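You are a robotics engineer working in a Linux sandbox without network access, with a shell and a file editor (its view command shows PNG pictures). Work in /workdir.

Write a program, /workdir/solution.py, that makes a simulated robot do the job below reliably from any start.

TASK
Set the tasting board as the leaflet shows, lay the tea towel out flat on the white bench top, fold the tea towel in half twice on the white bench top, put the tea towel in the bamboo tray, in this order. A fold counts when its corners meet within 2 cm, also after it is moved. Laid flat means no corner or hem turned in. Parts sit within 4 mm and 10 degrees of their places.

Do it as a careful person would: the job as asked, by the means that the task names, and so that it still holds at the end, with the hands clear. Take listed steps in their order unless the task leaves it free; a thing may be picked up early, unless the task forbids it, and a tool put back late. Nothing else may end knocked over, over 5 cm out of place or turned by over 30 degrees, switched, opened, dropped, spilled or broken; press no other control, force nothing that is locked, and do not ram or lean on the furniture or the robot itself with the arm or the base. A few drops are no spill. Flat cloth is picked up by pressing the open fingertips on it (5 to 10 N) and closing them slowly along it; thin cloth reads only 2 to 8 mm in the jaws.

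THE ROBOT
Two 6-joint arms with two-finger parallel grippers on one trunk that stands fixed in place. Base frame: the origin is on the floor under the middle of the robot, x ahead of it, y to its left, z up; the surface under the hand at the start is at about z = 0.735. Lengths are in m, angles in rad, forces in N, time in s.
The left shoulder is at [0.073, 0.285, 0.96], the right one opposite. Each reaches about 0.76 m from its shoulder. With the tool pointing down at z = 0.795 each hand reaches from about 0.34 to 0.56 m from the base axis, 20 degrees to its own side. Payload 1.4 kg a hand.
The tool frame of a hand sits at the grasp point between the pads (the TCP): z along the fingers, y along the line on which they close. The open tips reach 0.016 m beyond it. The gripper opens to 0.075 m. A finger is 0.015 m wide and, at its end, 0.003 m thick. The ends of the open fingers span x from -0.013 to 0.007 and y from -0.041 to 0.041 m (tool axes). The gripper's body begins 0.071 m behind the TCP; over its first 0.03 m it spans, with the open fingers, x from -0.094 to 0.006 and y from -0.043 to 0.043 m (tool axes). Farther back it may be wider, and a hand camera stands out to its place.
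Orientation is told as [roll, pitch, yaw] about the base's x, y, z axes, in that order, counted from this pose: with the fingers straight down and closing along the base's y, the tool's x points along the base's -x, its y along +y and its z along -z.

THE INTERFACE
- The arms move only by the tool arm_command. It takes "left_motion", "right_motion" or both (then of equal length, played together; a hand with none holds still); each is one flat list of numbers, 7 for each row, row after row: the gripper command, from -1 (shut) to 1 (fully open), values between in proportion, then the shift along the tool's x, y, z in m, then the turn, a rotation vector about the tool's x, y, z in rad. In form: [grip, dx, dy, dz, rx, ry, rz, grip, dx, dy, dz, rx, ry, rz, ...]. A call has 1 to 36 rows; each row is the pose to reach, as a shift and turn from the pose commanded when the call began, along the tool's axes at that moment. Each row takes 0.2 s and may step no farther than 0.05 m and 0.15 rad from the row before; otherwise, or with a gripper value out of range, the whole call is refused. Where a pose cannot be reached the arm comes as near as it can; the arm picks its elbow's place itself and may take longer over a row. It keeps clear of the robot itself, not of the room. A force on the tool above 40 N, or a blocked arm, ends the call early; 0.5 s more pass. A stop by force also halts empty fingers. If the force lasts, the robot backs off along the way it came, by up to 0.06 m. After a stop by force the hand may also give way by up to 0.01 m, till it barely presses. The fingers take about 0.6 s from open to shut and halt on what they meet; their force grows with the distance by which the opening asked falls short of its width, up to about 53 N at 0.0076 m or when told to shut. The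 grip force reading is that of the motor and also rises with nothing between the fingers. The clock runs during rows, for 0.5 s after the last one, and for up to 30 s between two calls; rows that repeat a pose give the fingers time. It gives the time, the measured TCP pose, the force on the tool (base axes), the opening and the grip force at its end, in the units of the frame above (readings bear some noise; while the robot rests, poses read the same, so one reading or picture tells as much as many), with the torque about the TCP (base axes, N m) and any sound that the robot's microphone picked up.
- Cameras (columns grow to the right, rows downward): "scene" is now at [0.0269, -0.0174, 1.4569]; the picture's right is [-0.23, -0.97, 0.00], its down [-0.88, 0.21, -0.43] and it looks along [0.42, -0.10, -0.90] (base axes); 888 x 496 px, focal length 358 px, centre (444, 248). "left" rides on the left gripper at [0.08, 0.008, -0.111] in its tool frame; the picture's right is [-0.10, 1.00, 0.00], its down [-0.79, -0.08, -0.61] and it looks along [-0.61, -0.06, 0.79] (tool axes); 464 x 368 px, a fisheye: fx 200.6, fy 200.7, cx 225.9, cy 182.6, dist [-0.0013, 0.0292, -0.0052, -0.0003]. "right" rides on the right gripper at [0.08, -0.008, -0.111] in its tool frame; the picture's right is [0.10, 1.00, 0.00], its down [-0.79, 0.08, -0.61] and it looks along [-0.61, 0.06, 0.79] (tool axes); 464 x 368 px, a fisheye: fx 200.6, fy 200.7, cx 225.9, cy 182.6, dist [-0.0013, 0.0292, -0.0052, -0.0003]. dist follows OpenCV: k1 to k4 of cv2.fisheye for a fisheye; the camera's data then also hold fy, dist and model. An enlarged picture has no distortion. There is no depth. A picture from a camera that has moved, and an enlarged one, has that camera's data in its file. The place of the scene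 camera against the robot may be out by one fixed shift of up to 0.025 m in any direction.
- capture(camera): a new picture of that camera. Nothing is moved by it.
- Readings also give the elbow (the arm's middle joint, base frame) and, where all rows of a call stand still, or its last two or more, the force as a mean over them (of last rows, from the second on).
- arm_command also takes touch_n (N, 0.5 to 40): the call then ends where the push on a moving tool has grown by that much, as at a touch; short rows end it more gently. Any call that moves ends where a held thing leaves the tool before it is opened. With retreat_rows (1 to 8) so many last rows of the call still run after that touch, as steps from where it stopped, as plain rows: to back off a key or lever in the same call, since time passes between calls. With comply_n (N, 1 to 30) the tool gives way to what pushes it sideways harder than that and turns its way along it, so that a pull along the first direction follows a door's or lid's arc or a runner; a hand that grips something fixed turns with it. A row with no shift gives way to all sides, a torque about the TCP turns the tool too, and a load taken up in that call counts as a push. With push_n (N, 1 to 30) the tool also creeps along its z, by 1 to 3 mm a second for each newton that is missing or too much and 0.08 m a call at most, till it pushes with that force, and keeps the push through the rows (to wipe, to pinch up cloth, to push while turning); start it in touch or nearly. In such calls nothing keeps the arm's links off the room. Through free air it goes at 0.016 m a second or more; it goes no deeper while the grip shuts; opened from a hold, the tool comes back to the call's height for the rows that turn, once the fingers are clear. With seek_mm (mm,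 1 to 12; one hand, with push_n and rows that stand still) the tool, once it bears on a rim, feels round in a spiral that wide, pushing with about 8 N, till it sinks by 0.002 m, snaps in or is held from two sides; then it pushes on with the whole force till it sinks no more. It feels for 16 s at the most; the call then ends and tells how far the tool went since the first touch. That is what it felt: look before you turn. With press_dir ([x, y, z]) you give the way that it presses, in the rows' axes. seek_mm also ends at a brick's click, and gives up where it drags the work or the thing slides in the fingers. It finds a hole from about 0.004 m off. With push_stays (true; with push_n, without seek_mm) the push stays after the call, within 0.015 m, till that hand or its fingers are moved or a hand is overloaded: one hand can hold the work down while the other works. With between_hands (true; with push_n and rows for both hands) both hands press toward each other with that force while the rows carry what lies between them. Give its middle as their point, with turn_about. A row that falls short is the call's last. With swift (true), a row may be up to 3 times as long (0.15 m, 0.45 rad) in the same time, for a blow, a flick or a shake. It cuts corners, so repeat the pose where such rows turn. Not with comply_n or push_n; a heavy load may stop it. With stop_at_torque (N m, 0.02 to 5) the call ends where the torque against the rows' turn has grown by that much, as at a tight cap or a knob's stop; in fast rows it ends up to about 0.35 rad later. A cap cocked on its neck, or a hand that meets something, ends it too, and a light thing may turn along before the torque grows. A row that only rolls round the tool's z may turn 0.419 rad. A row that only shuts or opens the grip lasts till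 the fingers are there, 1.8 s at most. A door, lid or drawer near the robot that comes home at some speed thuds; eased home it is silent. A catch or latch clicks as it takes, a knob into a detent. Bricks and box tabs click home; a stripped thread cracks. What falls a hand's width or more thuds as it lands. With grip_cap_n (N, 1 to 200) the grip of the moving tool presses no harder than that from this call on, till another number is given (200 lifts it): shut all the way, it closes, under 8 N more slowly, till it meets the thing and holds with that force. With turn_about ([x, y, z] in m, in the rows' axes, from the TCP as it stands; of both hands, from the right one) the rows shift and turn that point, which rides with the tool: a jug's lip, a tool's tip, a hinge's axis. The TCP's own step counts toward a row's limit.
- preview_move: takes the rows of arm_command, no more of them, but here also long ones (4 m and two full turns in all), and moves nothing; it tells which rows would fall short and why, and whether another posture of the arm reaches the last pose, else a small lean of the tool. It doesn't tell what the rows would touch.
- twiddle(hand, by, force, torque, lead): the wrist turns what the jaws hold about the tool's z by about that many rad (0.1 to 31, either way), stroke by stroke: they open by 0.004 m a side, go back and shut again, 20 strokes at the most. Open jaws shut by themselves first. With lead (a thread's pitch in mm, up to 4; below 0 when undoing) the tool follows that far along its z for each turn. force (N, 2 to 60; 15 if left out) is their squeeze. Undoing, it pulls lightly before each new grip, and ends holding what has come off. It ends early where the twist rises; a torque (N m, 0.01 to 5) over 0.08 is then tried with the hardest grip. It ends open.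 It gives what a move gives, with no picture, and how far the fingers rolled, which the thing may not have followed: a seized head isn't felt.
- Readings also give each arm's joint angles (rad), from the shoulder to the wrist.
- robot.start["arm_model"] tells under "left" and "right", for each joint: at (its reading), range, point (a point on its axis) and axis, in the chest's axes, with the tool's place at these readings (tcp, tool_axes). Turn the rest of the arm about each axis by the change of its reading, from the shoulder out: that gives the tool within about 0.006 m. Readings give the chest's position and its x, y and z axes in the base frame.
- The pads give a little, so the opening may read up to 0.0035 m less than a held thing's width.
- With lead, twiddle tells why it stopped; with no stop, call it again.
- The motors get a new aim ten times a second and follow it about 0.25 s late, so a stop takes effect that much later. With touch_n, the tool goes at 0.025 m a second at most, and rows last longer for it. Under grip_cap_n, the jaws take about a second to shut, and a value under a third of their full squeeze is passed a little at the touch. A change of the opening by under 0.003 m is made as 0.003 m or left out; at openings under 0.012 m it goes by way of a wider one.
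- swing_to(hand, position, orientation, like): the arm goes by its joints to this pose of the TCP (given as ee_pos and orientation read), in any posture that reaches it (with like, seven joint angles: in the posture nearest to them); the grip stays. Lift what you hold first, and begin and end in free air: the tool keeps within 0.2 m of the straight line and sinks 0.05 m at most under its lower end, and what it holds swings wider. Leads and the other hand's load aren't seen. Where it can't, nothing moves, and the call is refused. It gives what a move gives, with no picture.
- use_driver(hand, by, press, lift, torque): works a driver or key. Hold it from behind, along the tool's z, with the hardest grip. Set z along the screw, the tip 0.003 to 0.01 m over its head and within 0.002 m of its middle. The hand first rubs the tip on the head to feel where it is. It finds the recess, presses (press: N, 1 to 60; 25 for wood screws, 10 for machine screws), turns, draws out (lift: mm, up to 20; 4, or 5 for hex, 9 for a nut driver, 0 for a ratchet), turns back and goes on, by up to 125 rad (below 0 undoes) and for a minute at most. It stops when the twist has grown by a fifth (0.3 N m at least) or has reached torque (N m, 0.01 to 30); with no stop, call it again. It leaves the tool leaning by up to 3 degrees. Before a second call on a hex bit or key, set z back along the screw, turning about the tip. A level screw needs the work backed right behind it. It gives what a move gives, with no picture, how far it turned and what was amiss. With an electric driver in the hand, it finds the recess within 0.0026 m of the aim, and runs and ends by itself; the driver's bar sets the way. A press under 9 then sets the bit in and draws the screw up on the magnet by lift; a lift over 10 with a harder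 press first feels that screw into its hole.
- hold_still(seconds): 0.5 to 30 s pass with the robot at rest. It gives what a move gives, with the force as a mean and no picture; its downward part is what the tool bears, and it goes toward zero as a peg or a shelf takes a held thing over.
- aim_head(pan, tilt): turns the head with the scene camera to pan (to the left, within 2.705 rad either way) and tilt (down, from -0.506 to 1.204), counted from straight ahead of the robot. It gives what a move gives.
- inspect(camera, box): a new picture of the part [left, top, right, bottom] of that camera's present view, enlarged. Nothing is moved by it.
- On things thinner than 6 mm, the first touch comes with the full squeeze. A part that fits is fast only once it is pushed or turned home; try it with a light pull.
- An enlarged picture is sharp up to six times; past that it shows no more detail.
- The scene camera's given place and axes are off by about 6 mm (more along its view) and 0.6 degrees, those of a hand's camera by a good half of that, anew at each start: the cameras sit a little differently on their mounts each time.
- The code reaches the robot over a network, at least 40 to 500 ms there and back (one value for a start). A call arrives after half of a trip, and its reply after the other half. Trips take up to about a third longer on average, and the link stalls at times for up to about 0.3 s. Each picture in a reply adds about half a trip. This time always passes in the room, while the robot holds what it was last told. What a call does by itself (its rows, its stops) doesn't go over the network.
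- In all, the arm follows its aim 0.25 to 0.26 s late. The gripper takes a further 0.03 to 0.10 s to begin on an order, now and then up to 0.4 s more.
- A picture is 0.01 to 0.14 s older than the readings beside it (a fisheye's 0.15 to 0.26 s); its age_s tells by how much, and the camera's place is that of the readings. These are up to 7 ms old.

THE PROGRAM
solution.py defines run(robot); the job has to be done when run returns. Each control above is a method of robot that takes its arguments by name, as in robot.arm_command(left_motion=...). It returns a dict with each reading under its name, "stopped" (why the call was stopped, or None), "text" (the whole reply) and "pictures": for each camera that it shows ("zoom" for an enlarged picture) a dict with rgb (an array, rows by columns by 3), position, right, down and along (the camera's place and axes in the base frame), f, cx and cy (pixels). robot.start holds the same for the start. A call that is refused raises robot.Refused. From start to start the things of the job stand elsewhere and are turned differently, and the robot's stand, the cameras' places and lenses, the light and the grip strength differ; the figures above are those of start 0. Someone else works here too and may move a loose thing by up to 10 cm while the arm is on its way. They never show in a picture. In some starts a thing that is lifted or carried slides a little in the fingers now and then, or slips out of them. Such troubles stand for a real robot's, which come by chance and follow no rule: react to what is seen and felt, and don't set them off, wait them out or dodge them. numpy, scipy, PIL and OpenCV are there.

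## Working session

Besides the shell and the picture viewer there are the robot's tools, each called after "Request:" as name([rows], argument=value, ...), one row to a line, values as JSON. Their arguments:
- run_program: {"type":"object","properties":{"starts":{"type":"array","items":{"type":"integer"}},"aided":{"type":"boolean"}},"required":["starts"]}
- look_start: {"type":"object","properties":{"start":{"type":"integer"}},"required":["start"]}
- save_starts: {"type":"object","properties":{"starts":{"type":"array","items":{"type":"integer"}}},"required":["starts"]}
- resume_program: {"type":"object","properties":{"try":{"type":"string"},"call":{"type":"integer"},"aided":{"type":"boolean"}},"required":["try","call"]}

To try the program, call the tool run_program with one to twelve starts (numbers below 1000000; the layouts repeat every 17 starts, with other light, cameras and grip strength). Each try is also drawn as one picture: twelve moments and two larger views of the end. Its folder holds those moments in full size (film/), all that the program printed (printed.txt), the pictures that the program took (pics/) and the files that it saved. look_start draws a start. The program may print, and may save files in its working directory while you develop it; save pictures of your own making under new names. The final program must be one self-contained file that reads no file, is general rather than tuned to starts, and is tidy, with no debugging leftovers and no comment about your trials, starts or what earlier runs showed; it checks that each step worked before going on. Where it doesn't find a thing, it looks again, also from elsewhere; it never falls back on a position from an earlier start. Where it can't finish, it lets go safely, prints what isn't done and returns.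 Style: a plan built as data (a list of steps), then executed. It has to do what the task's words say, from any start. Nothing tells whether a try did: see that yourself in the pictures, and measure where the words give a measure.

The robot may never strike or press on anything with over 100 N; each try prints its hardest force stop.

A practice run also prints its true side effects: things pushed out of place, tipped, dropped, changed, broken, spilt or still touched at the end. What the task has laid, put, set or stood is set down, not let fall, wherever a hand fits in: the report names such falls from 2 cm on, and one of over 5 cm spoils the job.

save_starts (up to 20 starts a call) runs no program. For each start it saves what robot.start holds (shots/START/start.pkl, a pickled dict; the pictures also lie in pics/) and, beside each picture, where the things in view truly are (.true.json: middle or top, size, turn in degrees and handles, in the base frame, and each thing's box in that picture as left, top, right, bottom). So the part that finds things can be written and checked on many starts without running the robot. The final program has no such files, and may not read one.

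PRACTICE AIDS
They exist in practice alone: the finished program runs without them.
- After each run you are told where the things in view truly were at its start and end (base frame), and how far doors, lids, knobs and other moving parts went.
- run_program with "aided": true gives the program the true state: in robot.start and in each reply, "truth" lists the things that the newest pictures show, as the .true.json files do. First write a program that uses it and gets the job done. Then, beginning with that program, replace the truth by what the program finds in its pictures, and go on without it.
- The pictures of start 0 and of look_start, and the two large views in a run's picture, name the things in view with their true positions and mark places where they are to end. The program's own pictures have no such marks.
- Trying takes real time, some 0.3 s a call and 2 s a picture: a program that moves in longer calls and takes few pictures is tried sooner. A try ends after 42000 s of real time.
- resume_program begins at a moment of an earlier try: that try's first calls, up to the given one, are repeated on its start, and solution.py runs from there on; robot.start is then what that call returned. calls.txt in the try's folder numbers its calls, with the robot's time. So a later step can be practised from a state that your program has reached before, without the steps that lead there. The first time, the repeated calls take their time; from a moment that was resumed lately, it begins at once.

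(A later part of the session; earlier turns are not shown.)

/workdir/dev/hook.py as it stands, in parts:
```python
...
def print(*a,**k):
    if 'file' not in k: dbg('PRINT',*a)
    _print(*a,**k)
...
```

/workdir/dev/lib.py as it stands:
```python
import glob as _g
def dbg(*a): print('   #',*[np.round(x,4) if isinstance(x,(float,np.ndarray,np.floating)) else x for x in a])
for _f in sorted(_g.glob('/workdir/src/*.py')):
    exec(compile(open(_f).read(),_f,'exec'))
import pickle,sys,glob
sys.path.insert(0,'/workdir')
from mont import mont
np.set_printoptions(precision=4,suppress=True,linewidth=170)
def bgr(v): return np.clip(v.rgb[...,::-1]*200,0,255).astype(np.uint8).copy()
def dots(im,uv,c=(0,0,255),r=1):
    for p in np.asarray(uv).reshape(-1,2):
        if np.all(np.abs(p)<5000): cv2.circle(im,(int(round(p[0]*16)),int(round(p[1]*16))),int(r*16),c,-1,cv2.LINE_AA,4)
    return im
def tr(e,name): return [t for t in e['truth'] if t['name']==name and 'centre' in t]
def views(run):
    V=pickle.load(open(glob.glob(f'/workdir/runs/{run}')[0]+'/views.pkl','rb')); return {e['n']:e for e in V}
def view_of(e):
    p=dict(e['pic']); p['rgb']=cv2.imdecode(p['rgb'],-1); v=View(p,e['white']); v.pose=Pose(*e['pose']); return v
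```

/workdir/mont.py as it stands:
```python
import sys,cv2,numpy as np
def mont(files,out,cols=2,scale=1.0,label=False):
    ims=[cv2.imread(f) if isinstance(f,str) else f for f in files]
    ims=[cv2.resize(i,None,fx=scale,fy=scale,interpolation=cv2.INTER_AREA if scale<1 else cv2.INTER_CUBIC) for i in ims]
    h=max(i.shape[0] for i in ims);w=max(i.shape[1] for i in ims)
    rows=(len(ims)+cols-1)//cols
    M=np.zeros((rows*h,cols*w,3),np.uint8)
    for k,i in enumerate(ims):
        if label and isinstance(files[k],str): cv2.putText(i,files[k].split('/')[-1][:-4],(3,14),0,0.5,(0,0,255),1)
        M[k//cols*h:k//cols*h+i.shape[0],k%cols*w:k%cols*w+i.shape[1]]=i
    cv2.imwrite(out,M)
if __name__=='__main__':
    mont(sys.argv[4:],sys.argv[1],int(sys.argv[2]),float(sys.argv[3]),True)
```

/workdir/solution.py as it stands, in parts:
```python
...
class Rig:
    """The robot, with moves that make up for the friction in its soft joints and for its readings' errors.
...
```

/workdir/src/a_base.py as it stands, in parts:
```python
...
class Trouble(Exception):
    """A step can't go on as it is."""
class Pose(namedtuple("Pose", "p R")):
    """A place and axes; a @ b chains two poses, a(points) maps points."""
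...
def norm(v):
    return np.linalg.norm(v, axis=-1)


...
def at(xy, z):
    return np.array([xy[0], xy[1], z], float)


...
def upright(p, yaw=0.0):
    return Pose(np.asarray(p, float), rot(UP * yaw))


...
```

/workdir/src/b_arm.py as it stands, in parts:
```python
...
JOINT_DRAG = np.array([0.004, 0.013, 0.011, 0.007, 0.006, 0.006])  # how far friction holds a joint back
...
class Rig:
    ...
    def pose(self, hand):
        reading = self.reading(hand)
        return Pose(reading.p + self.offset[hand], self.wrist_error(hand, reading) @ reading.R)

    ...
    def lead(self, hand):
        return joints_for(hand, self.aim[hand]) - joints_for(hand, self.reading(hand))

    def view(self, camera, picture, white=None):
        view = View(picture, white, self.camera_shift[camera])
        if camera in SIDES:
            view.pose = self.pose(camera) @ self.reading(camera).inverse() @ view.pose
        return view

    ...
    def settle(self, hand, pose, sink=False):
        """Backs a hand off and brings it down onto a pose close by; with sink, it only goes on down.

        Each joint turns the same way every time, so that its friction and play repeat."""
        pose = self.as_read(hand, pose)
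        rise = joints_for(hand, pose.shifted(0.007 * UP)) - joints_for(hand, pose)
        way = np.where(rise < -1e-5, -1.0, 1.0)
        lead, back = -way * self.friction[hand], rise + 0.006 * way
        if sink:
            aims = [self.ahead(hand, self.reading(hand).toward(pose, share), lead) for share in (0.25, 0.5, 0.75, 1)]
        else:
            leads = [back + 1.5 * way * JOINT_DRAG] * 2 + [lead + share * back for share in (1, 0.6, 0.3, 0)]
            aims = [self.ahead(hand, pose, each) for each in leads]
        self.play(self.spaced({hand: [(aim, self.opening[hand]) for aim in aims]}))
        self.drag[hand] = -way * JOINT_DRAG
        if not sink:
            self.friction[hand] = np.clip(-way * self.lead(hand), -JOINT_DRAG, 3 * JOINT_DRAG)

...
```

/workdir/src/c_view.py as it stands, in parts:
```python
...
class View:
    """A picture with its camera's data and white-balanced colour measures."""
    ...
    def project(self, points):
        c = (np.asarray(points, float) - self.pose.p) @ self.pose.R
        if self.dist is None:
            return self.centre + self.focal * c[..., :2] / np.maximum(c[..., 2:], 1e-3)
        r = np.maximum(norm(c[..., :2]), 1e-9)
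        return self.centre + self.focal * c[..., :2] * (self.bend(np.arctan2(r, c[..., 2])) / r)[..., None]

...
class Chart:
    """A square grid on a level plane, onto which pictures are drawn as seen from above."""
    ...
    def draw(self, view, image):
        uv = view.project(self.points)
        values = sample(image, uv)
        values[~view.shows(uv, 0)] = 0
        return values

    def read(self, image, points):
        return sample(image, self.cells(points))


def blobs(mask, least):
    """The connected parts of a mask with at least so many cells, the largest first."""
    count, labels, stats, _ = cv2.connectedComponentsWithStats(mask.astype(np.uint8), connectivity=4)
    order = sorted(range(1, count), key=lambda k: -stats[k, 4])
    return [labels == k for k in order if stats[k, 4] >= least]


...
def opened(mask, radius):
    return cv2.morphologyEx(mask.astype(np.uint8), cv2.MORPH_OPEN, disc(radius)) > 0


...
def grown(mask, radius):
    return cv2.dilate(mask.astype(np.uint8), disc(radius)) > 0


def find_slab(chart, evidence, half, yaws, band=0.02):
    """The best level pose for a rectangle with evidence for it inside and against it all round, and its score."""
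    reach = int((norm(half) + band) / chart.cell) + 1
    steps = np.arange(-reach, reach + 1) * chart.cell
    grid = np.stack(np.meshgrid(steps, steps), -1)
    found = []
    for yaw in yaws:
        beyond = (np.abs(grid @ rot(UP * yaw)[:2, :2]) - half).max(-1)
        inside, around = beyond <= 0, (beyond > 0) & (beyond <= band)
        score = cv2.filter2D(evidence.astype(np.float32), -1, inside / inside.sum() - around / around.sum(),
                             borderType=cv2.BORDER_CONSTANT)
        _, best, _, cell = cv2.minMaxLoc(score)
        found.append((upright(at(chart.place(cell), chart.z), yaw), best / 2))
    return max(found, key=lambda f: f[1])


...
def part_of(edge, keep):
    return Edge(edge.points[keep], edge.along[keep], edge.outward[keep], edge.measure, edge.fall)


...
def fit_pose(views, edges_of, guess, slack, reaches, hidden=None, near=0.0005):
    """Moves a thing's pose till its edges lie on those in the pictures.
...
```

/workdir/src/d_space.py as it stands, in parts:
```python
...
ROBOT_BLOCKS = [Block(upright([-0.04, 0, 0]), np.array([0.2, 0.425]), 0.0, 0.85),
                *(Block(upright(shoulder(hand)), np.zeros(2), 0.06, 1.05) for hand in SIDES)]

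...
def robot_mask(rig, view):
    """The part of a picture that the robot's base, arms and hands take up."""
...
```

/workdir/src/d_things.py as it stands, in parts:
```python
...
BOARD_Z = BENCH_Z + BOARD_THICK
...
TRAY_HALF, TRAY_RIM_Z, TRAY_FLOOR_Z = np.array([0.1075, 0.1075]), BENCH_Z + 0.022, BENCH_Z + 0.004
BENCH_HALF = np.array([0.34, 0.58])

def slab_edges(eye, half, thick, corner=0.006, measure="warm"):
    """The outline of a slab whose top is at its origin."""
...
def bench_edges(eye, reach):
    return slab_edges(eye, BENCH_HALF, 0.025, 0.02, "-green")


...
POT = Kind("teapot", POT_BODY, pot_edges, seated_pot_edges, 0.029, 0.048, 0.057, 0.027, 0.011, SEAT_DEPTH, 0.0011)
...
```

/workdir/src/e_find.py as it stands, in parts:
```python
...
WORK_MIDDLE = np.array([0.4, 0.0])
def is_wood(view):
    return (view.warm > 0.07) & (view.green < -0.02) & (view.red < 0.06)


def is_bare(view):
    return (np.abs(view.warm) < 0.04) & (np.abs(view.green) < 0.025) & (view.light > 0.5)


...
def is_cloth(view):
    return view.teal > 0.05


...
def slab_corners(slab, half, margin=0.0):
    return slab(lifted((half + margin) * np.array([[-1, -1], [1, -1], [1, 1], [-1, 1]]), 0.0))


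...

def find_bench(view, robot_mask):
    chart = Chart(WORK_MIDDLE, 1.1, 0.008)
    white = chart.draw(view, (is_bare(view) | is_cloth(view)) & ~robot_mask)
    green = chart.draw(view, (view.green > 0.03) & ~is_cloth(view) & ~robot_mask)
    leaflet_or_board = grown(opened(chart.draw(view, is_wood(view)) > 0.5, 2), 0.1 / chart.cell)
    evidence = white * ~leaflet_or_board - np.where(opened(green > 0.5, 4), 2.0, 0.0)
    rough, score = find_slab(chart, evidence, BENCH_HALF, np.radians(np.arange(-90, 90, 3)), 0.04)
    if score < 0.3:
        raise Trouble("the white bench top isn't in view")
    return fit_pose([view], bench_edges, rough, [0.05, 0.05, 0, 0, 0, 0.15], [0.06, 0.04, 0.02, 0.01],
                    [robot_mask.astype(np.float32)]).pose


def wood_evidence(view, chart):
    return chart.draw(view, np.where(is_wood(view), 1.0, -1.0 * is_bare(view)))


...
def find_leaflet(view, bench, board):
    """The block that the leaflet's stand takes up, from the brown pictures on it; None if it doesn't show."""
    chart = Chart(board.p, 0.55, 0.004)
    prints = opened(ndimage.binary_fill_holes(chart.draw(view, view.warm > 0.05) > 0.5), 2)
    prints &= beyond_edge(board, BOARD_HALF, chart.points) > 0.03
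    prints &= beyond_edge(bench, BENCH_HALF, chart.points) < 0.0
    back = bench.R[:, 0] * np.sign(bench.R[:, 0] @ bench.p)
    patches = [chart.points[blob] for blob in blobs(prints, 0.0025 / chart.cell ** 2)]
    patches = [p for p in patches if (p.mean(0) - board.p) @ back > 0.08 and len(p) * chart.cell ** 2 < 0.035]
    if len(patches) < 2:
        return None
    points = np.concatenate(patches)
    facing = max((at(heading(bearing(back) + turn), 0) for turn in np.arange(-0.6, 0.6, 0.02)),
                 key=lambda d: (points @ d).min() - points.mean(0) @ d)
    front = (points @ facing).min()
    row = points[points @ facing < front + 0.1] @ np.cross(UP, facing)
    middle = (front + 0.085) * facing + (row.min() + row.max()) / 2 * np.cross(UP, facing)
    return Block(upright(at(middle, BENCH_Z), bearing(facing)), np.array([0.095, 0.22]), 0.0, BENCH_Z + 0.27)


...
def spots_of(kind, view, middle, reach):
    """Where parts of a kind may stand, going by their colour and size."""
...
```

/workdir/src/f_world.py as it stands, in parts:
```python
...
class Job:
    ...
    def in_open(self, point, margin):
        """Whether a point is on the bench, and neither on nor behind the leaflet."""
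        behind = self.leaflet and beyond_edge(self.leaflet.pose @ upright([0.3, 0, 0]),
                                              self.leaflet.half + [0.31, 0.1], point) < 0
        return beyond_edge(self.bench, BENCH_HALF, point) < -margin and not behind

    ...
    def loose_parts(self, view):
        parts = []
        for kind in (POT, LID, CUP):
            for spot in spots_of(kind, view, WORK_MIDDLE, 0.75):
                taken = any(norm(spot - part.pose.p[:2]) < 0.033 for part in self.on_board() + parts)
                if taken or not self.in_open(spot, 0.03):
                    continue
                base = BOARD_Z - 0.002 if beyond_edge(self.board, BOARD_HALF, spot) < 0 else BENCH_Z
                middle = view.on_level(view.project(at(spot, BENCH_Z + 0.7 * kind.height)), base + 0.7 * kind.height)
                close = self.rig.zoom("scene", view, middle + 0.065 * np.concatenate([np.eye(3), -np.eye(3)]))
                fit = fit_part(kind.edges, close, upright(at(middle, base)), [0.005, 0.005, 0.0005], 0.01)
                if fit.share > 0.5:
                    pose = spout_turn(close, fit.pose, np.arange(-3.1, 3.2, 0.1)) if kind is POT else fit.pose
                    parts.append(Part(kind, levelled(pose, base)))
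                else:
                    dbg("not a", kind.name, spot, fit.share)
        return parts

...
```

View /workdir/pics/a.png

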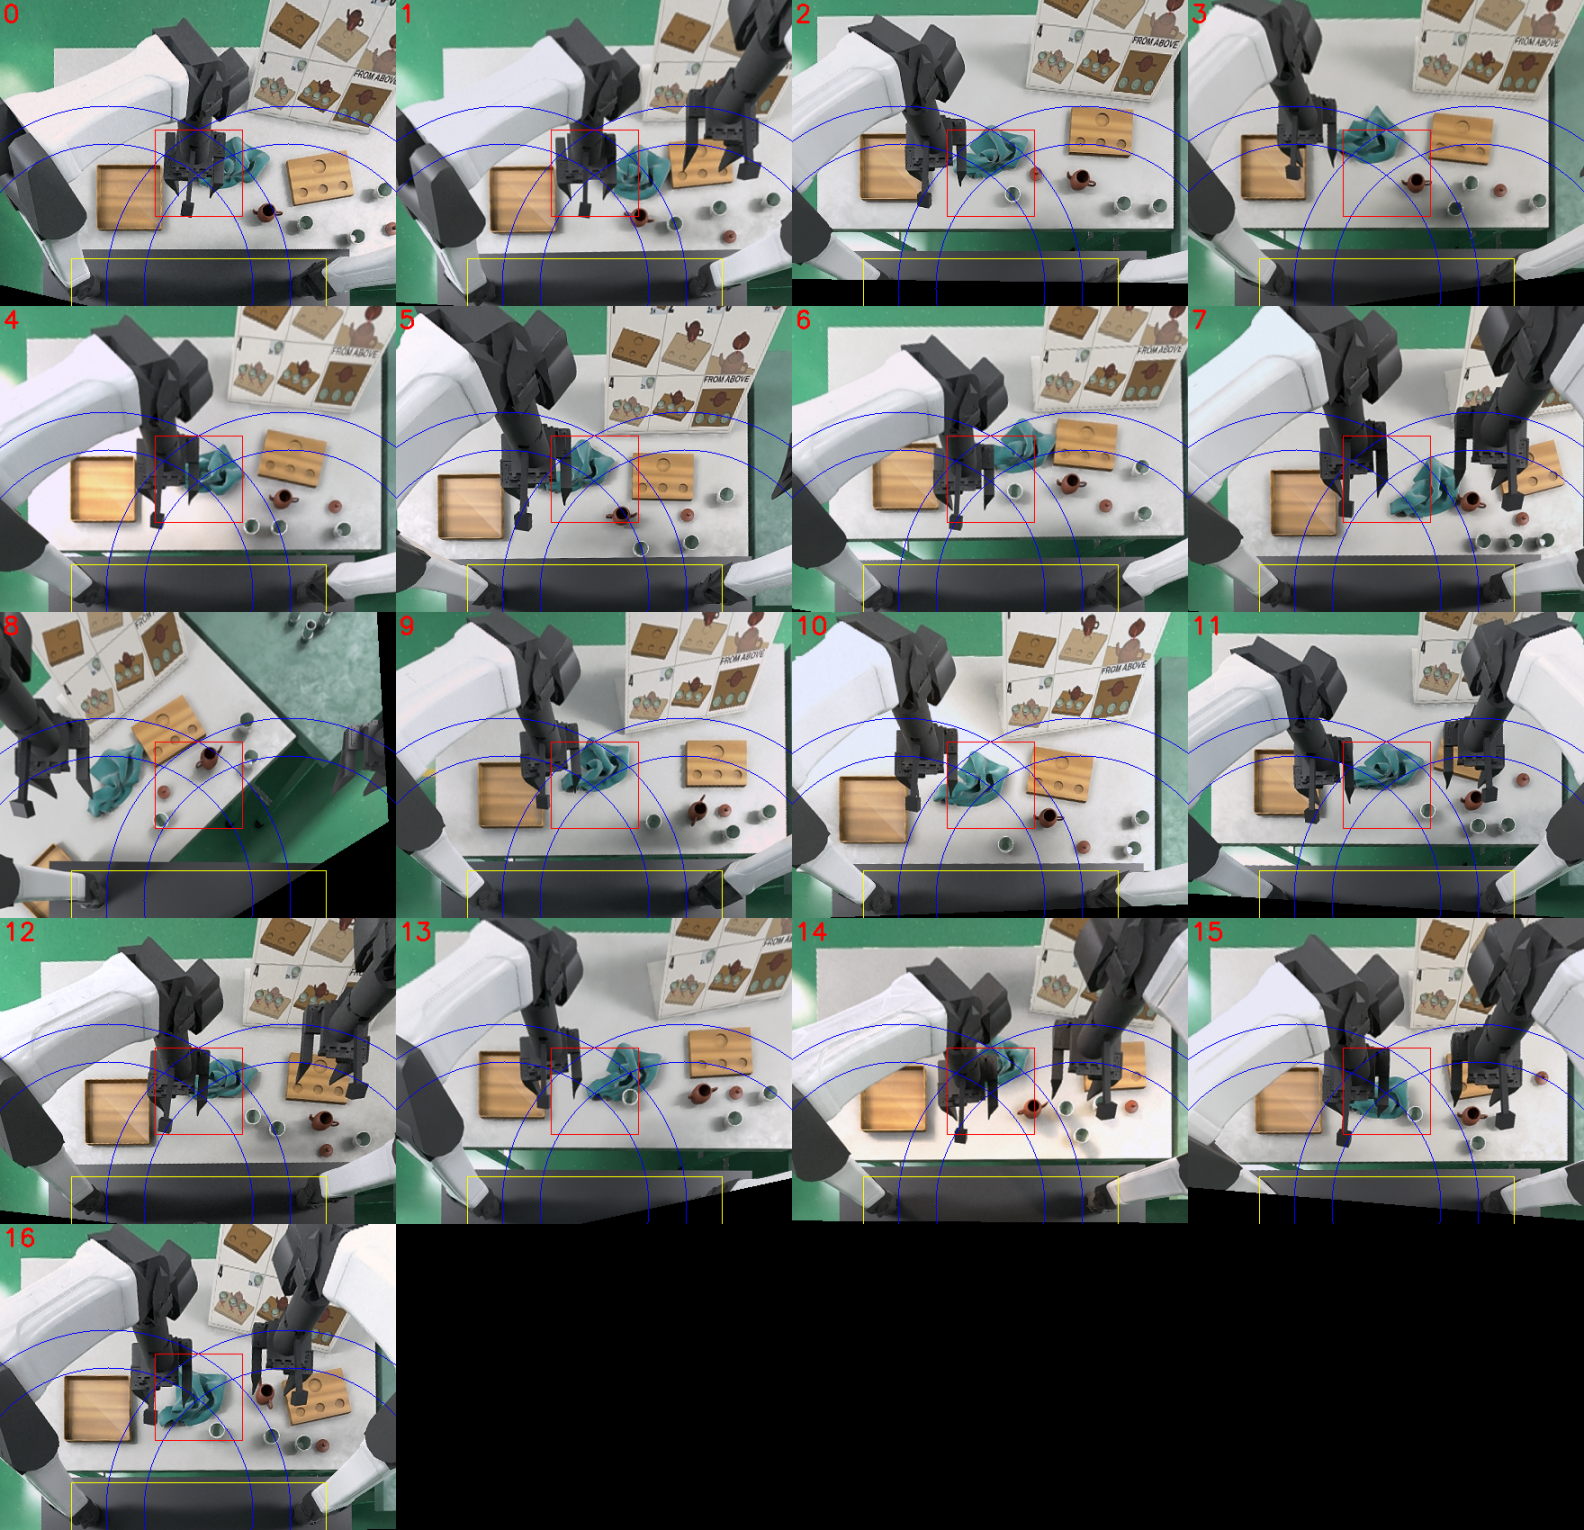

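```bash
cd /workdir/dev; head -12 ../runs/010_start6/dbg.txt | cut -c1-250; head -8 ../runs/010_start10/dbg.txt | cut -c1-250; cat t10.py; cat > t13.py <<'E'
from lib import *
for run in ['010_start6','010_start10']:
    V=views(run); ks=sorted(V); print(ks[:12],[V[k]['cam'] for k in ks[:12]])
    e=V[ks[0]]; v=view_of(e)
    class R:
        def reading(s,h): return Pose(*e['tools'][h])
        def width(s,h): return 0.075
    bench=find_bench(v,robot_mask(R(),v)); t=[x for x in e['truth'] if 'bench' in x['name']]; print(bench.p,np.degrees(bench.yaw),t)
    b=tr(e,'tasting board')[0]; board=upright(at(b['centre'],BOARD_Z),np.radians(b['yaw']))
    lf=find_leaflet(v,bench,board); print('leaflet',lf.pose.p,np.degrees(lf.pose.yaw), [x for x in e['truth'] if 'leaf' in x['name']])
    print('pot',tr(e,'clay teapot')[0]['centre'],spots_of(POT,v,WORK_MIDDLE,0.75))
E
python3 t13.py
```

```text
   7    5.1 not a cup [0.222 0.422] 0.0703
   8    5.1 not a cup [0.222 0.374] 0.0938
   9    5.1 not a cup [0.222 0.464] 0.0
  10    5.1 not a cup [0.218 0.314] 0.1641
  11    5.1 not a cup [-0.062  0.514] 0.0
  12    5.1 not a cup [0.004 0.512] 0.0
  13    5.1 not a cup [0.186 0.272] 0.0
  14    5.1 not a cup [0.216 0.504] 0.0625
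  15    5.1 not a cup [0.226 0.252] 0.1328
  16    5.1 not a cup [-0.02  0.22] 0.0
  16    5.1 survey [ 0.563 -0.32   0.751] -95.8605 [] ('cup', [0.395, -0.081, 0.735])
  17    5.1 shift [-0.     0.003]
   6    5.0 not a cup [0.132 0.564] 0.0859
   7    5.0 not a cup [0.012 0.524] 0.0
   8    5.0 not a cup [0.014 0.564] 0.0
   9    5.0 not a cup [0.134 0.604] 0.0
   9    5.0 survey [ 0.477 -0.23   0.751] -99.3958 []
  10    5.0 shift [-0.     0.006]
  10    5.0 STEP put the teapot in its place
  13    5.0 not a cup [0.132 0.564] 0.0781
from lib import *
class R:
    def __init__(s,e): s.state=e['state']
    reading=Rig.reading; width=Rig.width
ims=[]
for s in (2,4,6,9,10,16):
    V=views(f'010_start{s}'); e=V[min(V)]; v=view_of(e); rm=robot_mask(R(e),v)
    b=find_bench(v,rm); T=[t for t in e['truth'] if t['name']=='white bench top'][0]
    print(s,b.p,np.degrees(b.yaw).round(1),T['top'],v.white)
    if s in(6,10,16):
        im=bgr(v); im[is_bare(v)&~rm]=(255,200,200); im[(v.green>0.03)&~is_cloth(v)&~rm]=(0,160,0); im[is_cloth(v)]=(200,200,0); im[is_wood(v)]=(0,128,255)
        cv2.polylines(im,[v.project(slab_corners(b,BENCH_HALF)).astype(np.int32)],True,(0,0,255),2); ims.append(im)
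mont(ims,'../pics/a.png',3,0.5)
[4, 5, 6, 7, 8, 9, 10, 11, 12, 13, 14, 15] ['scene', 'scene', 'scene', 'scene', 'scene', 'scene', 'scene', 'scene', 'scene', 'scene', 'scene', 'scene']
[ 0.5913 -0.0414  0.735 ] 0.12132814609913344 [{'name': 'white bench top', 'top': [0.62, -0.06, 0.735], 'size': [1.16, 0.68], 'yaw': -90.0}]
leaflet [ 0.7879 -0.3865  0.735 ] 1.2672437363608122 []
pot [0.423, -0.266, 0.759] [array([ 0.412, -0.256])]
[4, 5, 6, 7, 8, 9, 10, 11, 12, 13, 14, 15] ['scene', 'scene', 'scene', 'scene', 'scene', 'scene', 'scene', 'scene', 'scene', 'scene', 'scene', 'scene']
[0.5377 0.0695 0.735 ] 0.2133396227063598 [{'name': 'white bench top', 'top': [0.52, 0.04, 0.735], 'size': [1.16, 0.68], 'yaw': -90.0}]
leaflet [ 0.7403 -0.2752  0.735 ] 8.234748754537927 []
pot [0.327, -0.193, 0.759] [array([ 0.322, -0.182]), array([ 0.93 , -0.468]), array([ 0.942, -0.316])]
```

```bash
cd /workdir/dev; cat > t10.py <<'E'
from lib import *
class R:
    def __init__(s,e): s.state=e['state']
    reading=Rig.reading; width=Rig.width
ims=[]
for s in (6,10):
    V=views(f'010_start{s}'); e=V[min(V)]; v=view_of(e); rm=robot_mask(R(e),v)
    ims.append(bgr(v))
    im=bgr(v); im[is_bare(v)&~rm]=(255,200,200); im[(v.green>0.03)&~is_cloth(v)&~rm]=(0,160,0); im[is_cloth(v)]=(200,200,0); im[is_wood(v)]=(0,128,255); ims.append(im)
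mont(ims,'../pics/a.png',2,0.85)
E
python3 t10.py; diff <(sed -n '/^def find_bench/,/^def wood_ev/p' ../runs/010_start6/solution.py) <(sed -n '/^def find_bench/,/^def wood_ev/p' ../src/e_find.py)
```

```text
(no output)
```

View /workdir/pics/a.png

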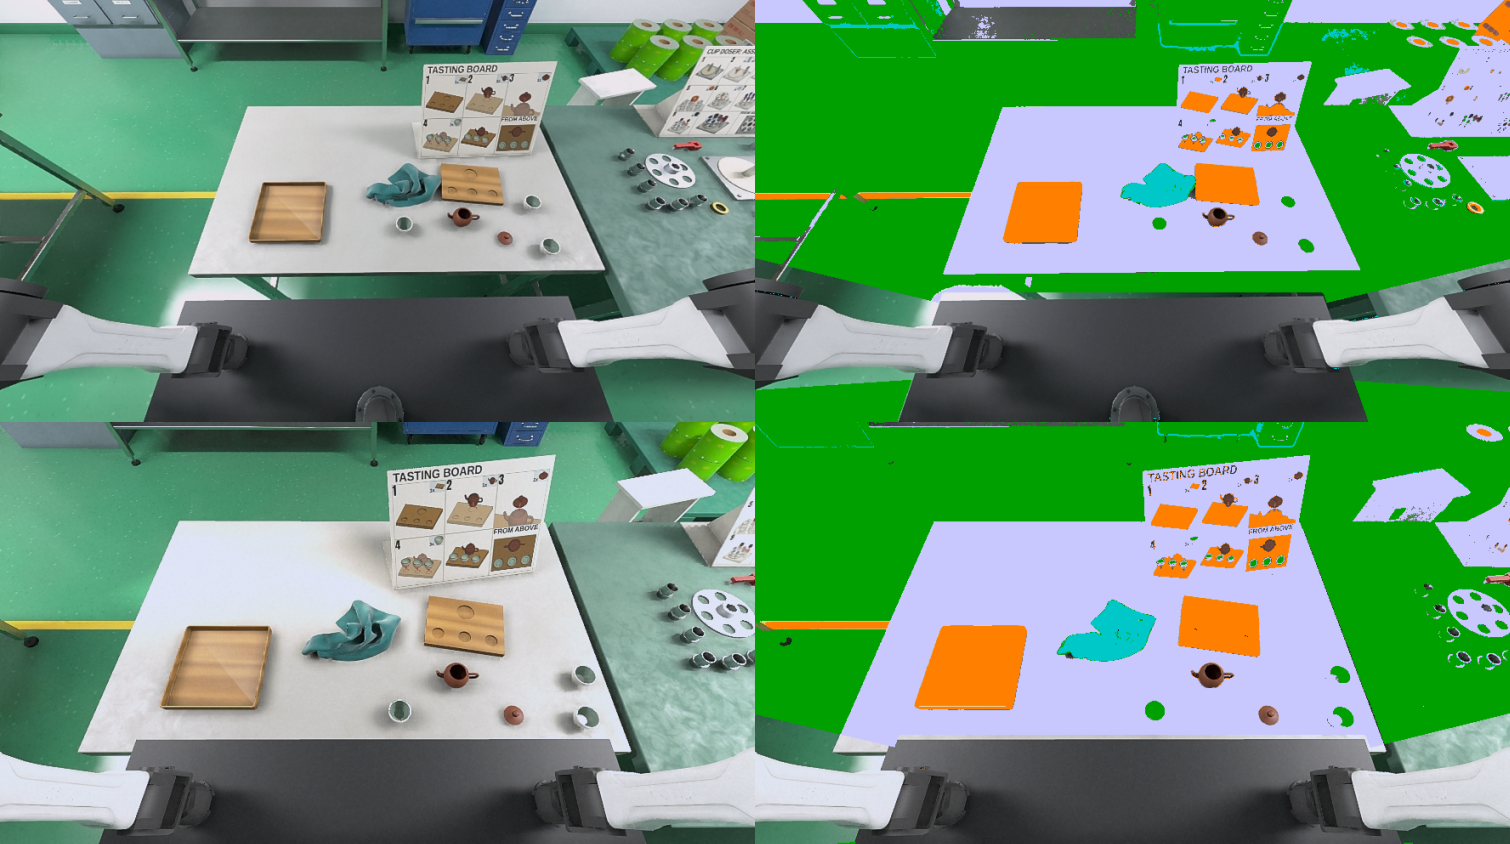

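```bash
cd /workdir/dev; cat > t13.py <<'E'
from lib import *
class R:
    def __init__(s,e): s.state=e['state']
    reading=Rig.reading; width=Rig.width
for run in ['010_start6','010_start10','010_start2']:
    V=views(run); ks=sorted(V); e=V[ks[0]]; v=view_of(e); 
    k=[k for k in ks if V[k]['pic']['f']==e['pic']['f']][1]; print(run,k,V[k]['pose'][0]-e['pose'][0])
    v.pose=Pose(*V[k]['pose'])
    rm=robot_mask(R(e),v)
    chart = Chart(WORK_MIDDLE, 1.1, 0.008); view=v
    white = chart.draw(view, (is_bare(view) | is_cloth(view)) & ~rm)
    green = chart.draw(view, (view.green > 0.03) & ~is_cloth(view) & ~rm)
    lb = grown(opened(chart.draw(view, is_wood(view)) > 0.5, 2), 0.1 / chart.cell)
    ev = white * ~lb - np.where(opened(green > 0.5, 4), 2.0, 0.0)
    print([(y,round(find_slab(chart,ev,BENCH_HALF,[np.radians(y)],0.04)[1],2)) for y in range(-90,90,15)])
    b=find_bench(v,rm); print(b.p,np.degrees(b.yaw),[x['top'] for x in e['truth'] if 'bench' in x['name']])
E
python3 t13.py
```

```text
010_start6 17 [ 0.     -0.0001  0.0162]
[(-90, 0.58), (-75, 0.41), (-60, 0.42), (-45, 0.4), (-30, 0.45), (-15, 0.47), (0, 0.48), (15, 0.38), (30, 0.34), (45, 0.31), (60, 0.32), (75, 0.45)]
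[0.3929 0.2092 0.735 ] -89.61117316038602 [[0.62, -0.06, 0.735]]
010_start10 10 [ 0.     -0.      0.0055]
[(-90, 0.52), (-75, 0.4), (-60, 0.41), (-45, 0.39), (-30, 0.41), (-15, 0.46), (0, 0.51), (15, 0.4), (30, 0.38), (45, 0.31), (60, 0.31), (75, 0.43)]
[0.3031 0.3144 0.735 ] -89.9542665649716 [[0.52, 0.04, 0.735]]
010_start2 11 [ 0.0001 -0.      0.006 ]
[(-90, 0.52), (-75, 0.39), (-60, 0.38), (-45, 0.42), (-30, 0.48), (-15, 0.56), (0, 0.58), (15, 0.44), (30, 0.36), (45, 0.33), (60, 0.35), (75, 0.47)]
[0.608  0.0029 0.735 ] 0.14759994925885211 [[0.62, -0.01, 0.735]]
```

```bash
cd /workdir; python3 - <<'E'
import re
def sub(f,a,b,n=1):
    s=open(f).read(); assert a in s,(f,a); open(f,'w').write(s.replace(a,b) if n==0 else s.replace(a,b,n))
sub('src/c_view.py','''        score = cv2.filter2D(evidence.astype(np.float32), -1, inside / inside.sum() - around / around.sum(),
                             borderType=cv2.BORDER_CONSTANT)''','''        weights = inside / inside.sum() - around / max(around.sum(), 1)
        score = cv2.filter2D(evidence.astype(np.float32), -1, weights, borderType=cv2.BORDER_CONSTANT)''')
s=open('src/e_find.py').read()
a=s.index('def find_bench'); b=s.index('def wood_evidence')
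s=s[:a]+'''def find_bench(view, robot_mask):
    chart = Chart(WORK_MIDDLE, 1.1, 0.008)
    top = chart.draw(view, (is_bare(view) | is_cloth(view) | is_wood(view)) & ~robot_mask) > 0.5
    green = chart.draw(view, (view.green > 0.03) & ~is_cloth(view) & ~robot_mask) > 0.5
    evidence = sum(blobs(opened(top, 2), 1)[:1]) - 3.0 * opened(green, 4)
    rough, score = find_slab(chart, evidence, BENCH_HALF, np.radians(np.arange(-90, 90, 3)), 0.0)
    if score < 0.2:
        raise Trouble("the white bench top isn't in view")
    bench = fit_pose([view], bench_edges, rough, [0.05, 0.05, 0, 0, 0, 0.15], [0.06, 0.04, 0.03, 0.02, 0.01],
                     [robot_mask.astype(np.float32)]).pose
    return upright(bench.p, bench.yaw + np.pi * (bench.R[:, 0] @ bench.p < 0))


'''+s[b:]
s=s.replace("back = bench.R[:, 0] * np.sign(bench.R[:, 0] @ bench.p)","back = bench.R[:, 0]")
open('src/e_find.py','w').write(s)
sub('src/d_things.py','''    return slab_edges(eye, BENCH_HALF, 0.025, 0.02, "-green")''','''    """The bench's outline; for the finer fits only its near part, which the camera sees best."""
    edges = slab_edges(eye, BENCH_HALF, 0.025, 0.02, "-green")
    return edges if reach > 0.035 else [part_of(edge, norm((edge.points - eye)[:, :2]) < 0.8) for edge in edges
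                                        if norm((edge.points - eye)[:, :2]).min() < 0.8]''')
sub('src/f_world.py','self.in_open(spot, 0.03)','self.in_open(spot, 0.005)')
sub('src/d_space.py','np.zeros(2), 0.06, 1.05','np.zeros(2), 0.08, 1.05')
sub('src/b_arm.py','''            self.friction[hand] = np.clip(-way * self.lead(hand), -JOINT_DRAG, 3 * JOINT_DRAG)''','''            felt = np.clip(-way * self.lead(hand), -JOINT_DRAG, 3 * JOINT_DRAG)
            self.friction[hand] = 0.35 * self.friction[hand] + 0.65 * felt''')
E
cd dev; cat > t10.py <<'E'
from lib import *
class R:
    def __init__(s,e): s.state=e['state']
    reading=Rig.reading; width=Rig.width
for s in (2,3,4,5,6,9,10,16):
    V=views(f'010_start{s}'); ks=sorted(V); e=V[ks[0]]; v=view_of(e); k=[k for k in ks if V[k]['pic']['f']==e['pic']['f']][1]; v.pose=Pose(*V[k]['pose'])
    b=find_bench(v,robot_mask(R(e),v)); T=[t for t in e['truth'] if t['name']=='white bench top'][0]
    print(s,(b.p-T['top'])*1e3,np.degrees(b.yaw).round(1))
for s in range(17):
    st=pickle.load(open(f'/workdir/shots/{s}/start.pkl','rb')); v=View(st['pictures']['scene']); import json
    T=[t for t in json.load(open(glob.glob(f'/workdir/shots/{s}/pics/*scene*.true.json')[0]))['things'] if t['name']=='white bench top'][0]
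    b=find_bench(v,robot_mask(R(dict(state=st)),v)); print(s,((b.p-T['top'])*1e3).round()[:2],np.degrees(b.yaw).round(1),end='; ')
E
python3 t10.py; grep -h "seat \|held\|PLACED\|STEP\|PRINT\|width" ../runs/010_start5/dbg.txt | sed -n '/cup 3/,$p' | cut -c1-130 | head -40
```

```text
2 [-19.5049  11.0103   0.    ] -0.5
3 [-11.7691  21.6959   0.    ] -0.6
4 [-13.7857   9.9696   0.    ] 0.1
5 [ 11.9219 -31.1513   0.    ] 0.4
6 [-23.8799  29.5023   0.    ] 0.0
9 [-6.344  26.6731  0.    ] 0.5
10 [43.5425 34.4558  0.    ] 0.2
16 [ 37.9677 -10.7046   0.    ] 0.8
0 [82. -2.] 0.1;  368  320.1 STEP put the cup 3 in its place
 393  341.0 width 0.0489 16.3
 398  344.9 held [-1.804  0.713  1.473] [-0.149 -0.795  0.004]
 398  344.9 seat False [-5.832  0.581 27.806] 3.3952 0.38
 402  348.3 held [-0.861 -0.049  0.456] [ 0.089 -0.672 -0.002]
 402  348.3 seat False [ 0.968 -1.42  13.668] 1.2803 -0.2225
 406  351.6 held [-0.57  -0.063  0.22 ] [-0.035 -0.492 -0.004]
 406  351.6 seat False [ 2.014  0.419 13.691] 0.6669 0.1616
 410  354.9 held [-0.324  0.083 -0.017] [-0.089 -0.414 -0.003]
 410  354.9 seat False [ 2.894  0.024 13.214] 0.9534 -0.3041
 414  358.2 held [-0.391  0.104 -1.094] [ 0.036 -1.526 -0.01 ]
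 414  358.2 seat False [ 0.444  0.071 13.779] 1.4281 0.0808
 418  361.6 held [-0.141  0.843  0.896] [ 0.061 -0.318  0.004]
 418  361.6 seat False [-8.477  4.577  9.603] 1.4421 -0.1404
 422  365.4 held [-0.485  0.229 -0.135] [-0.221 -0.67  -0.02 ]
 422  365.4 seat False [-0.613  1.438 10.677] 0.437 0.1146
 426  369.2 held [-9.17   1.693 -0.593] [-4.26  -7.005 -0.571]
 426  369.2 seat False [-7.873  3.704  0.1  ] 5.5458 -0.0181
 430  372.6 held [ 0.333 -0.463  0.016] [0.335 0.055 0.057]
 430  372.6 seat False [ 2.608 -2.792  6.368] 1.3402 -0.0124
 434  375.9 held [-0.275 -0.195  0.095] [0.669 0.08  0.121]
 434  375.9 seat False [ 1.61  -1.446  9.032] 0.9129 0.059
 438  379.2 held [-0.022 -0.326  0.052] [0.856 0.029 0.164]
 438  379.2 seat False [-0.265 -0.507  8.689] 1.1419 -0.2684
 441  382.1 seat True [-0.478 -0.384  1.487] 0.9359 -0.3404
 446  385.9 PLACED cup 3 [-0.069 -0.943  2.457] 0.9765 0.0
 446  385.9 PRINT tea [True, True, False, False, True] 385.9
 452  389.5 STEP towel {'inset': 0.02, 'w': 0.04, 'turn': 1.5707963267948966, 'lay': 'toward', 'f1': (0.012, 0.015), 'm1': 'perp',
 460  398.0 PRINT open 0.3
 506  466.6 PRINT open 0.72
 516  480.8 PRINT spread no pinch
 524  489.6 PRINT open 0.72
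 543  515.0 PRINT spread missed
 552  526.4 PRINT open 0.74Traceback (most recent call last):
  File "/workdir/dev/t10.py", line 12, in <module>
    b=find_bench(v,robot_mask(R(dict(state=st)),v)); print(s,((b.p-T['top'])*1e3).round()[:2],np.degrees(b.yaw).round(1),end='; ')
  File "/workdir/src/e_find.py", line 51, in find_bench
    raise Trouble("the white bench top isn't in view")
lib.Trouble: the white bench top isn't in view
```

```bash
cd /workdir/dev; cat > t10.py <<'E'
from lib import *
class R:
    def __init__(s,e): s.state=e['state']
    reading=Rig.reading; width=Rig.width
ims=[]
for s in (5,6,10,16):
    V=views(f'010_start{s}'); ks=sorted(V); e=V[ks[0]]; v=view_of(e); k=[k for k in ks if V[k]['pic']['f']==e['pic']['f']][1]; v.pose=Pose(*V[k]['pose'])
    b=find_bench(v,robot_mask(R(e),v)); T=[t for t in e['truth'] if t['name']=='white bench top'][0]; print(T)
    im=bgr(v)
    cv2.polylines(im,[v.project(slab_corners(b,BENCH_HALF)).astype(np.int32)],True,(0,0,255),1)
    cv2.polylines(im,[v.project(slab_corners(upright(T['top']),BENCH_HALF)).astype(np.int32)],True,(255,0,0),1); ims.append(im[80:420,60:800])
mont(ims,'../pics/a.png',2,1)
E
python3 t10.py
```

```text
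{'name': 'white bench top', 'top': [0.52, 0.09, 0.735], 'size': [1.16, 0.68], 'yaw': -90.0}
{'name': 'white bench top', 'top': [0.62, -0.06, 0.735], 'size': [1.16, 0.68], 'yaw': -90.0}
{'name': 'white bench top', 'top': [0.52, 0.04, 0.735], 'size': [1.16, 0.68], 'yaw': -90.0}
{'name': 'white bench top', 'top': [0.57, -0.01, 0.735], 'size': [1.16, 0.68], 'yaw': -90.0}
```

View /workdir/pics/a.png

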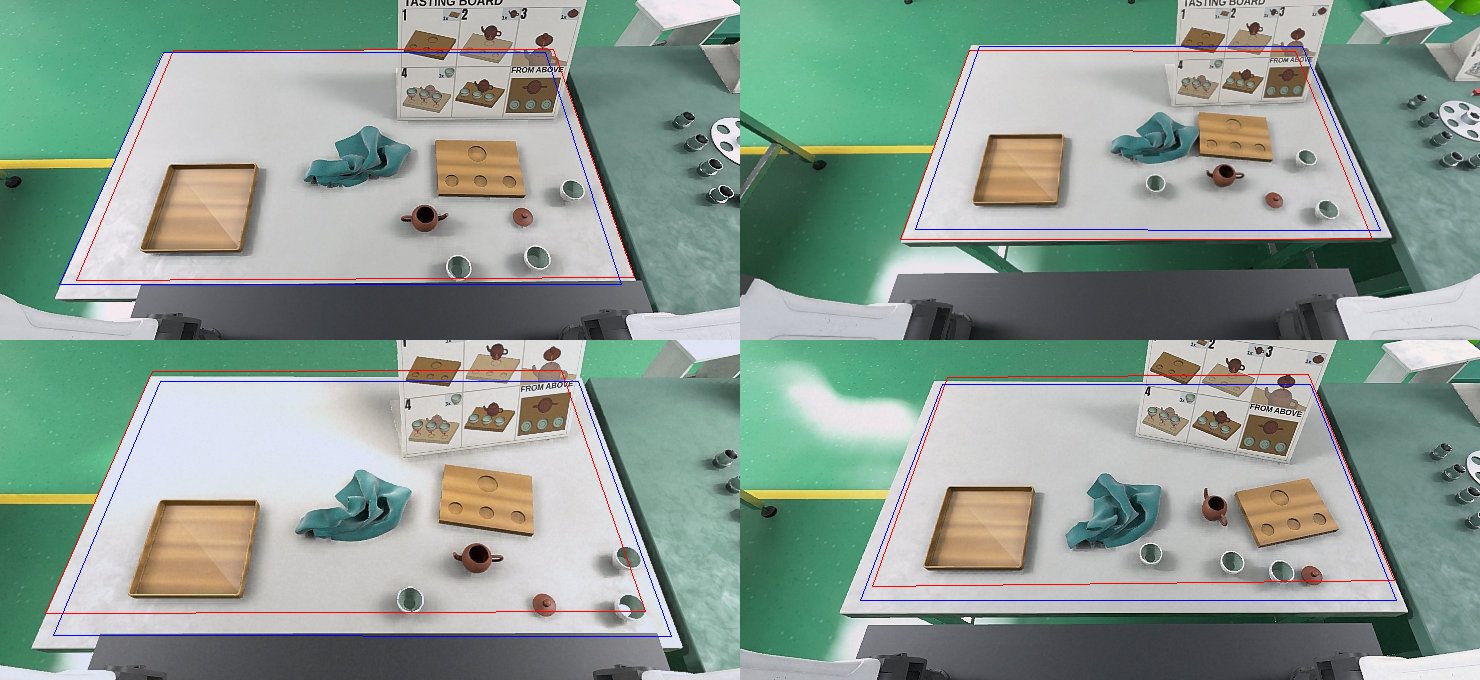

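```bash
cd /workdir; sed -i 's/BENCH_HALF = np.array(\[0.34, 0.58\])/BENCH_HALF = np.array([0.36, 0.6])/' src/d_things.py; cd dev; cat > t10.py <<'E'
from lib import *
import json
class R:
    def __init__(s,e): s.state=e['state']
    reading=Rig.reading; width=Rig.width
for s in (2,3,4,5,6,9,10,16):
    V=views(f'010_start{s}'); ks=sorted(V); e=V[ks[0]]; v=view_of(e); k=[k for k in ks if V[k]['pic']['f']==e['pic']['f']][1]; v.pose=Pose(*V[k]['pose'])
    b=find_bench(v,robot_mask(R(e),v)); T=[t for t in e['truth'] if t['name']=='white bench top'][0]
    print(s,((b.p-T['top'])*1e3).round()[:2],np.degrees(b.yaw).round(1),end='; ')
print()
for d in sorted(glob.glob('/workdir/runs/008_*')):
    L=pickle.load(open(d+'/log.pkl','rb'))
    if d.endswith('17'): print(type(L),len(L),[ (type(x), list(x)[:12] if isinstance(x,dict) else len(x)) for x in L[:2]])
E
python3 t10.py; sed -n 1,32p collect1.py; cat t7.py
```

```text
2 [-1. -8.] -0.3; 3 [8. 0.] -0.5; 4 [  6. -11.] 0.0; 5 [ -5. -11.] 0.3; 6 [-4.  9.] 0.0; 9 [11.  5.] 0.1; 10 [11.  6.] 0.2; 16 [0. 7.] 0.2; 
<class 'list'> 18 [(<class 'dict'>, ['pic', 'cam', 'truth', 'state']), (<class 'dict'>, ['pic', 'cam', 'truth', 'state'])]
import sys; sys.path.insert(0,'/workdir/dev')
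from rig0 import *
import io,contextlib
def run(robot):
    g=Rig(robot)
    with open('out.txt','w') as f, contextlib.redirect_stdout(f):
        try: main(g,robot)
        finally: g.save()
def main(g,robot):
    rng=np.random.default_rng(int(abs(g.r['left_ee_pos'][0])*1e4))
    g.upd(robot.aim_head(pan=0,tilt=1.05))
    g.swing('left',[0.06,0.56,0.97],tool_axes(1.5))
    g.swing('right',[0.06,-0.56,0.97],tool_axes(-1.5))
    p=g.cap('scene'); T=list(g.truth)
    for t in T:
        m={'tea towel':0.15,'tasting board':0.14,'bamboo tray':0.16,'clay teapot':0.06,'teapot lid':0.06,'tasting cup':0.06}.get(t['name'])
        if m and 'centre' in t:
            try: g.zoom('scene',box(p,t['centre'],m,0.02))
            except robot.Refused as e: print(e)
    B=np.array([t for t in T if t['name']=='tasting board'][0]['centre'])
    h='right' if B[1]<0 else 'left'; S=np.array([0.06,0.3*SIDE[h],0]); d=B-S; az=np.arctan2(d[1],d[0])
    first=True
    for k in range(40):
        R=tool_axes(az+rng.uniform(-0.8,0.8),rng.uniform(0.05,0.6)); P=np.r_[B[:2]+rng.uniform(-0.05,0.05,2),rng.uniform(0.82,0.87)]
        q=ik(h,P,R)
        if q is None or q[2]<0.7 or (q>HIGH-0.05).any() or (q<LOW+0.05).any(): continue
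        if first: g.swing(h,np.r_[0.75*P[:2]+0.25*S[:2],0.92],R); first=False
        g.go({h:(P,R)}); g.show(h)
        pic=g.cap(h); g.zoom(h,box(pic,B,0.12,0.01))
        for j in range(4):
            g.go({h:(g.cmd[h][0]+rng.normal(0,0.003,3),R)})
        if len(g.log)>16: break
from lib import *
import re
V=views('009*')
# board pose by survey lines
surv=[(int(l.split()[0]),[float(x) for x in re.findall(r'-?\d+\.\d+',l.split('survey')[1])[:4]]) for l in open('../runs/009_start3/dbg.txt') if ' survey ' in l]
D=[]
for k,e in V.items():
    if e['cam']!='right' or e['pic'].get('model')!='fisheye': continue
    b=[s for n,s in surv if n<k][-1]; board=upright(b[:3],np.radians(b[3]))
    v=view_of(e); hid=[not_board(v)]
    out=[]
    for R in ([0.02,0.012,0.006,0.003,0.002,0.001],[0.006,0.003,0.002,0.001]):
        out.append(fit_pose([v],board_edges,board,[0.012,0.012,0.008,0.04,0.04,0.08],R,hid))
    f=max(out,key=lambda f:f.share)
    if k in(51,99,149): print(k,[o.share for o in out])
    if f.share<0.7: continue
    tool=(board@f.pose.inverse())@Pose(*e['tools']['right'])
    st=e['state']; rd=Pose(np.array(st['right_ee_pos']),Rotation.from_euler('xyz',st['right_orientation']).as_matrix()@TOOL_DOWN)
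    D.append((k,rd,tool,np.array(st['right_contact_force']),np.array(st['right_moment'])))
pickle.dump([(k,tuple(a),tuple(b),F,M) for k,a,b,F,M in D],open('d7.pkl','wb'))
for k,rd,tool,F,M in D[::2]:
    q=joints_for('right',rd)
    print(k,np.round(q,1),'e',np.round((tool.p-rd.p)*1e3,1),np.round(np.degrees(rotvec(tool.R@rd.R.T)),1),'dq',np.round(np.degrees(joints_for('right',tool)-q),1))
```

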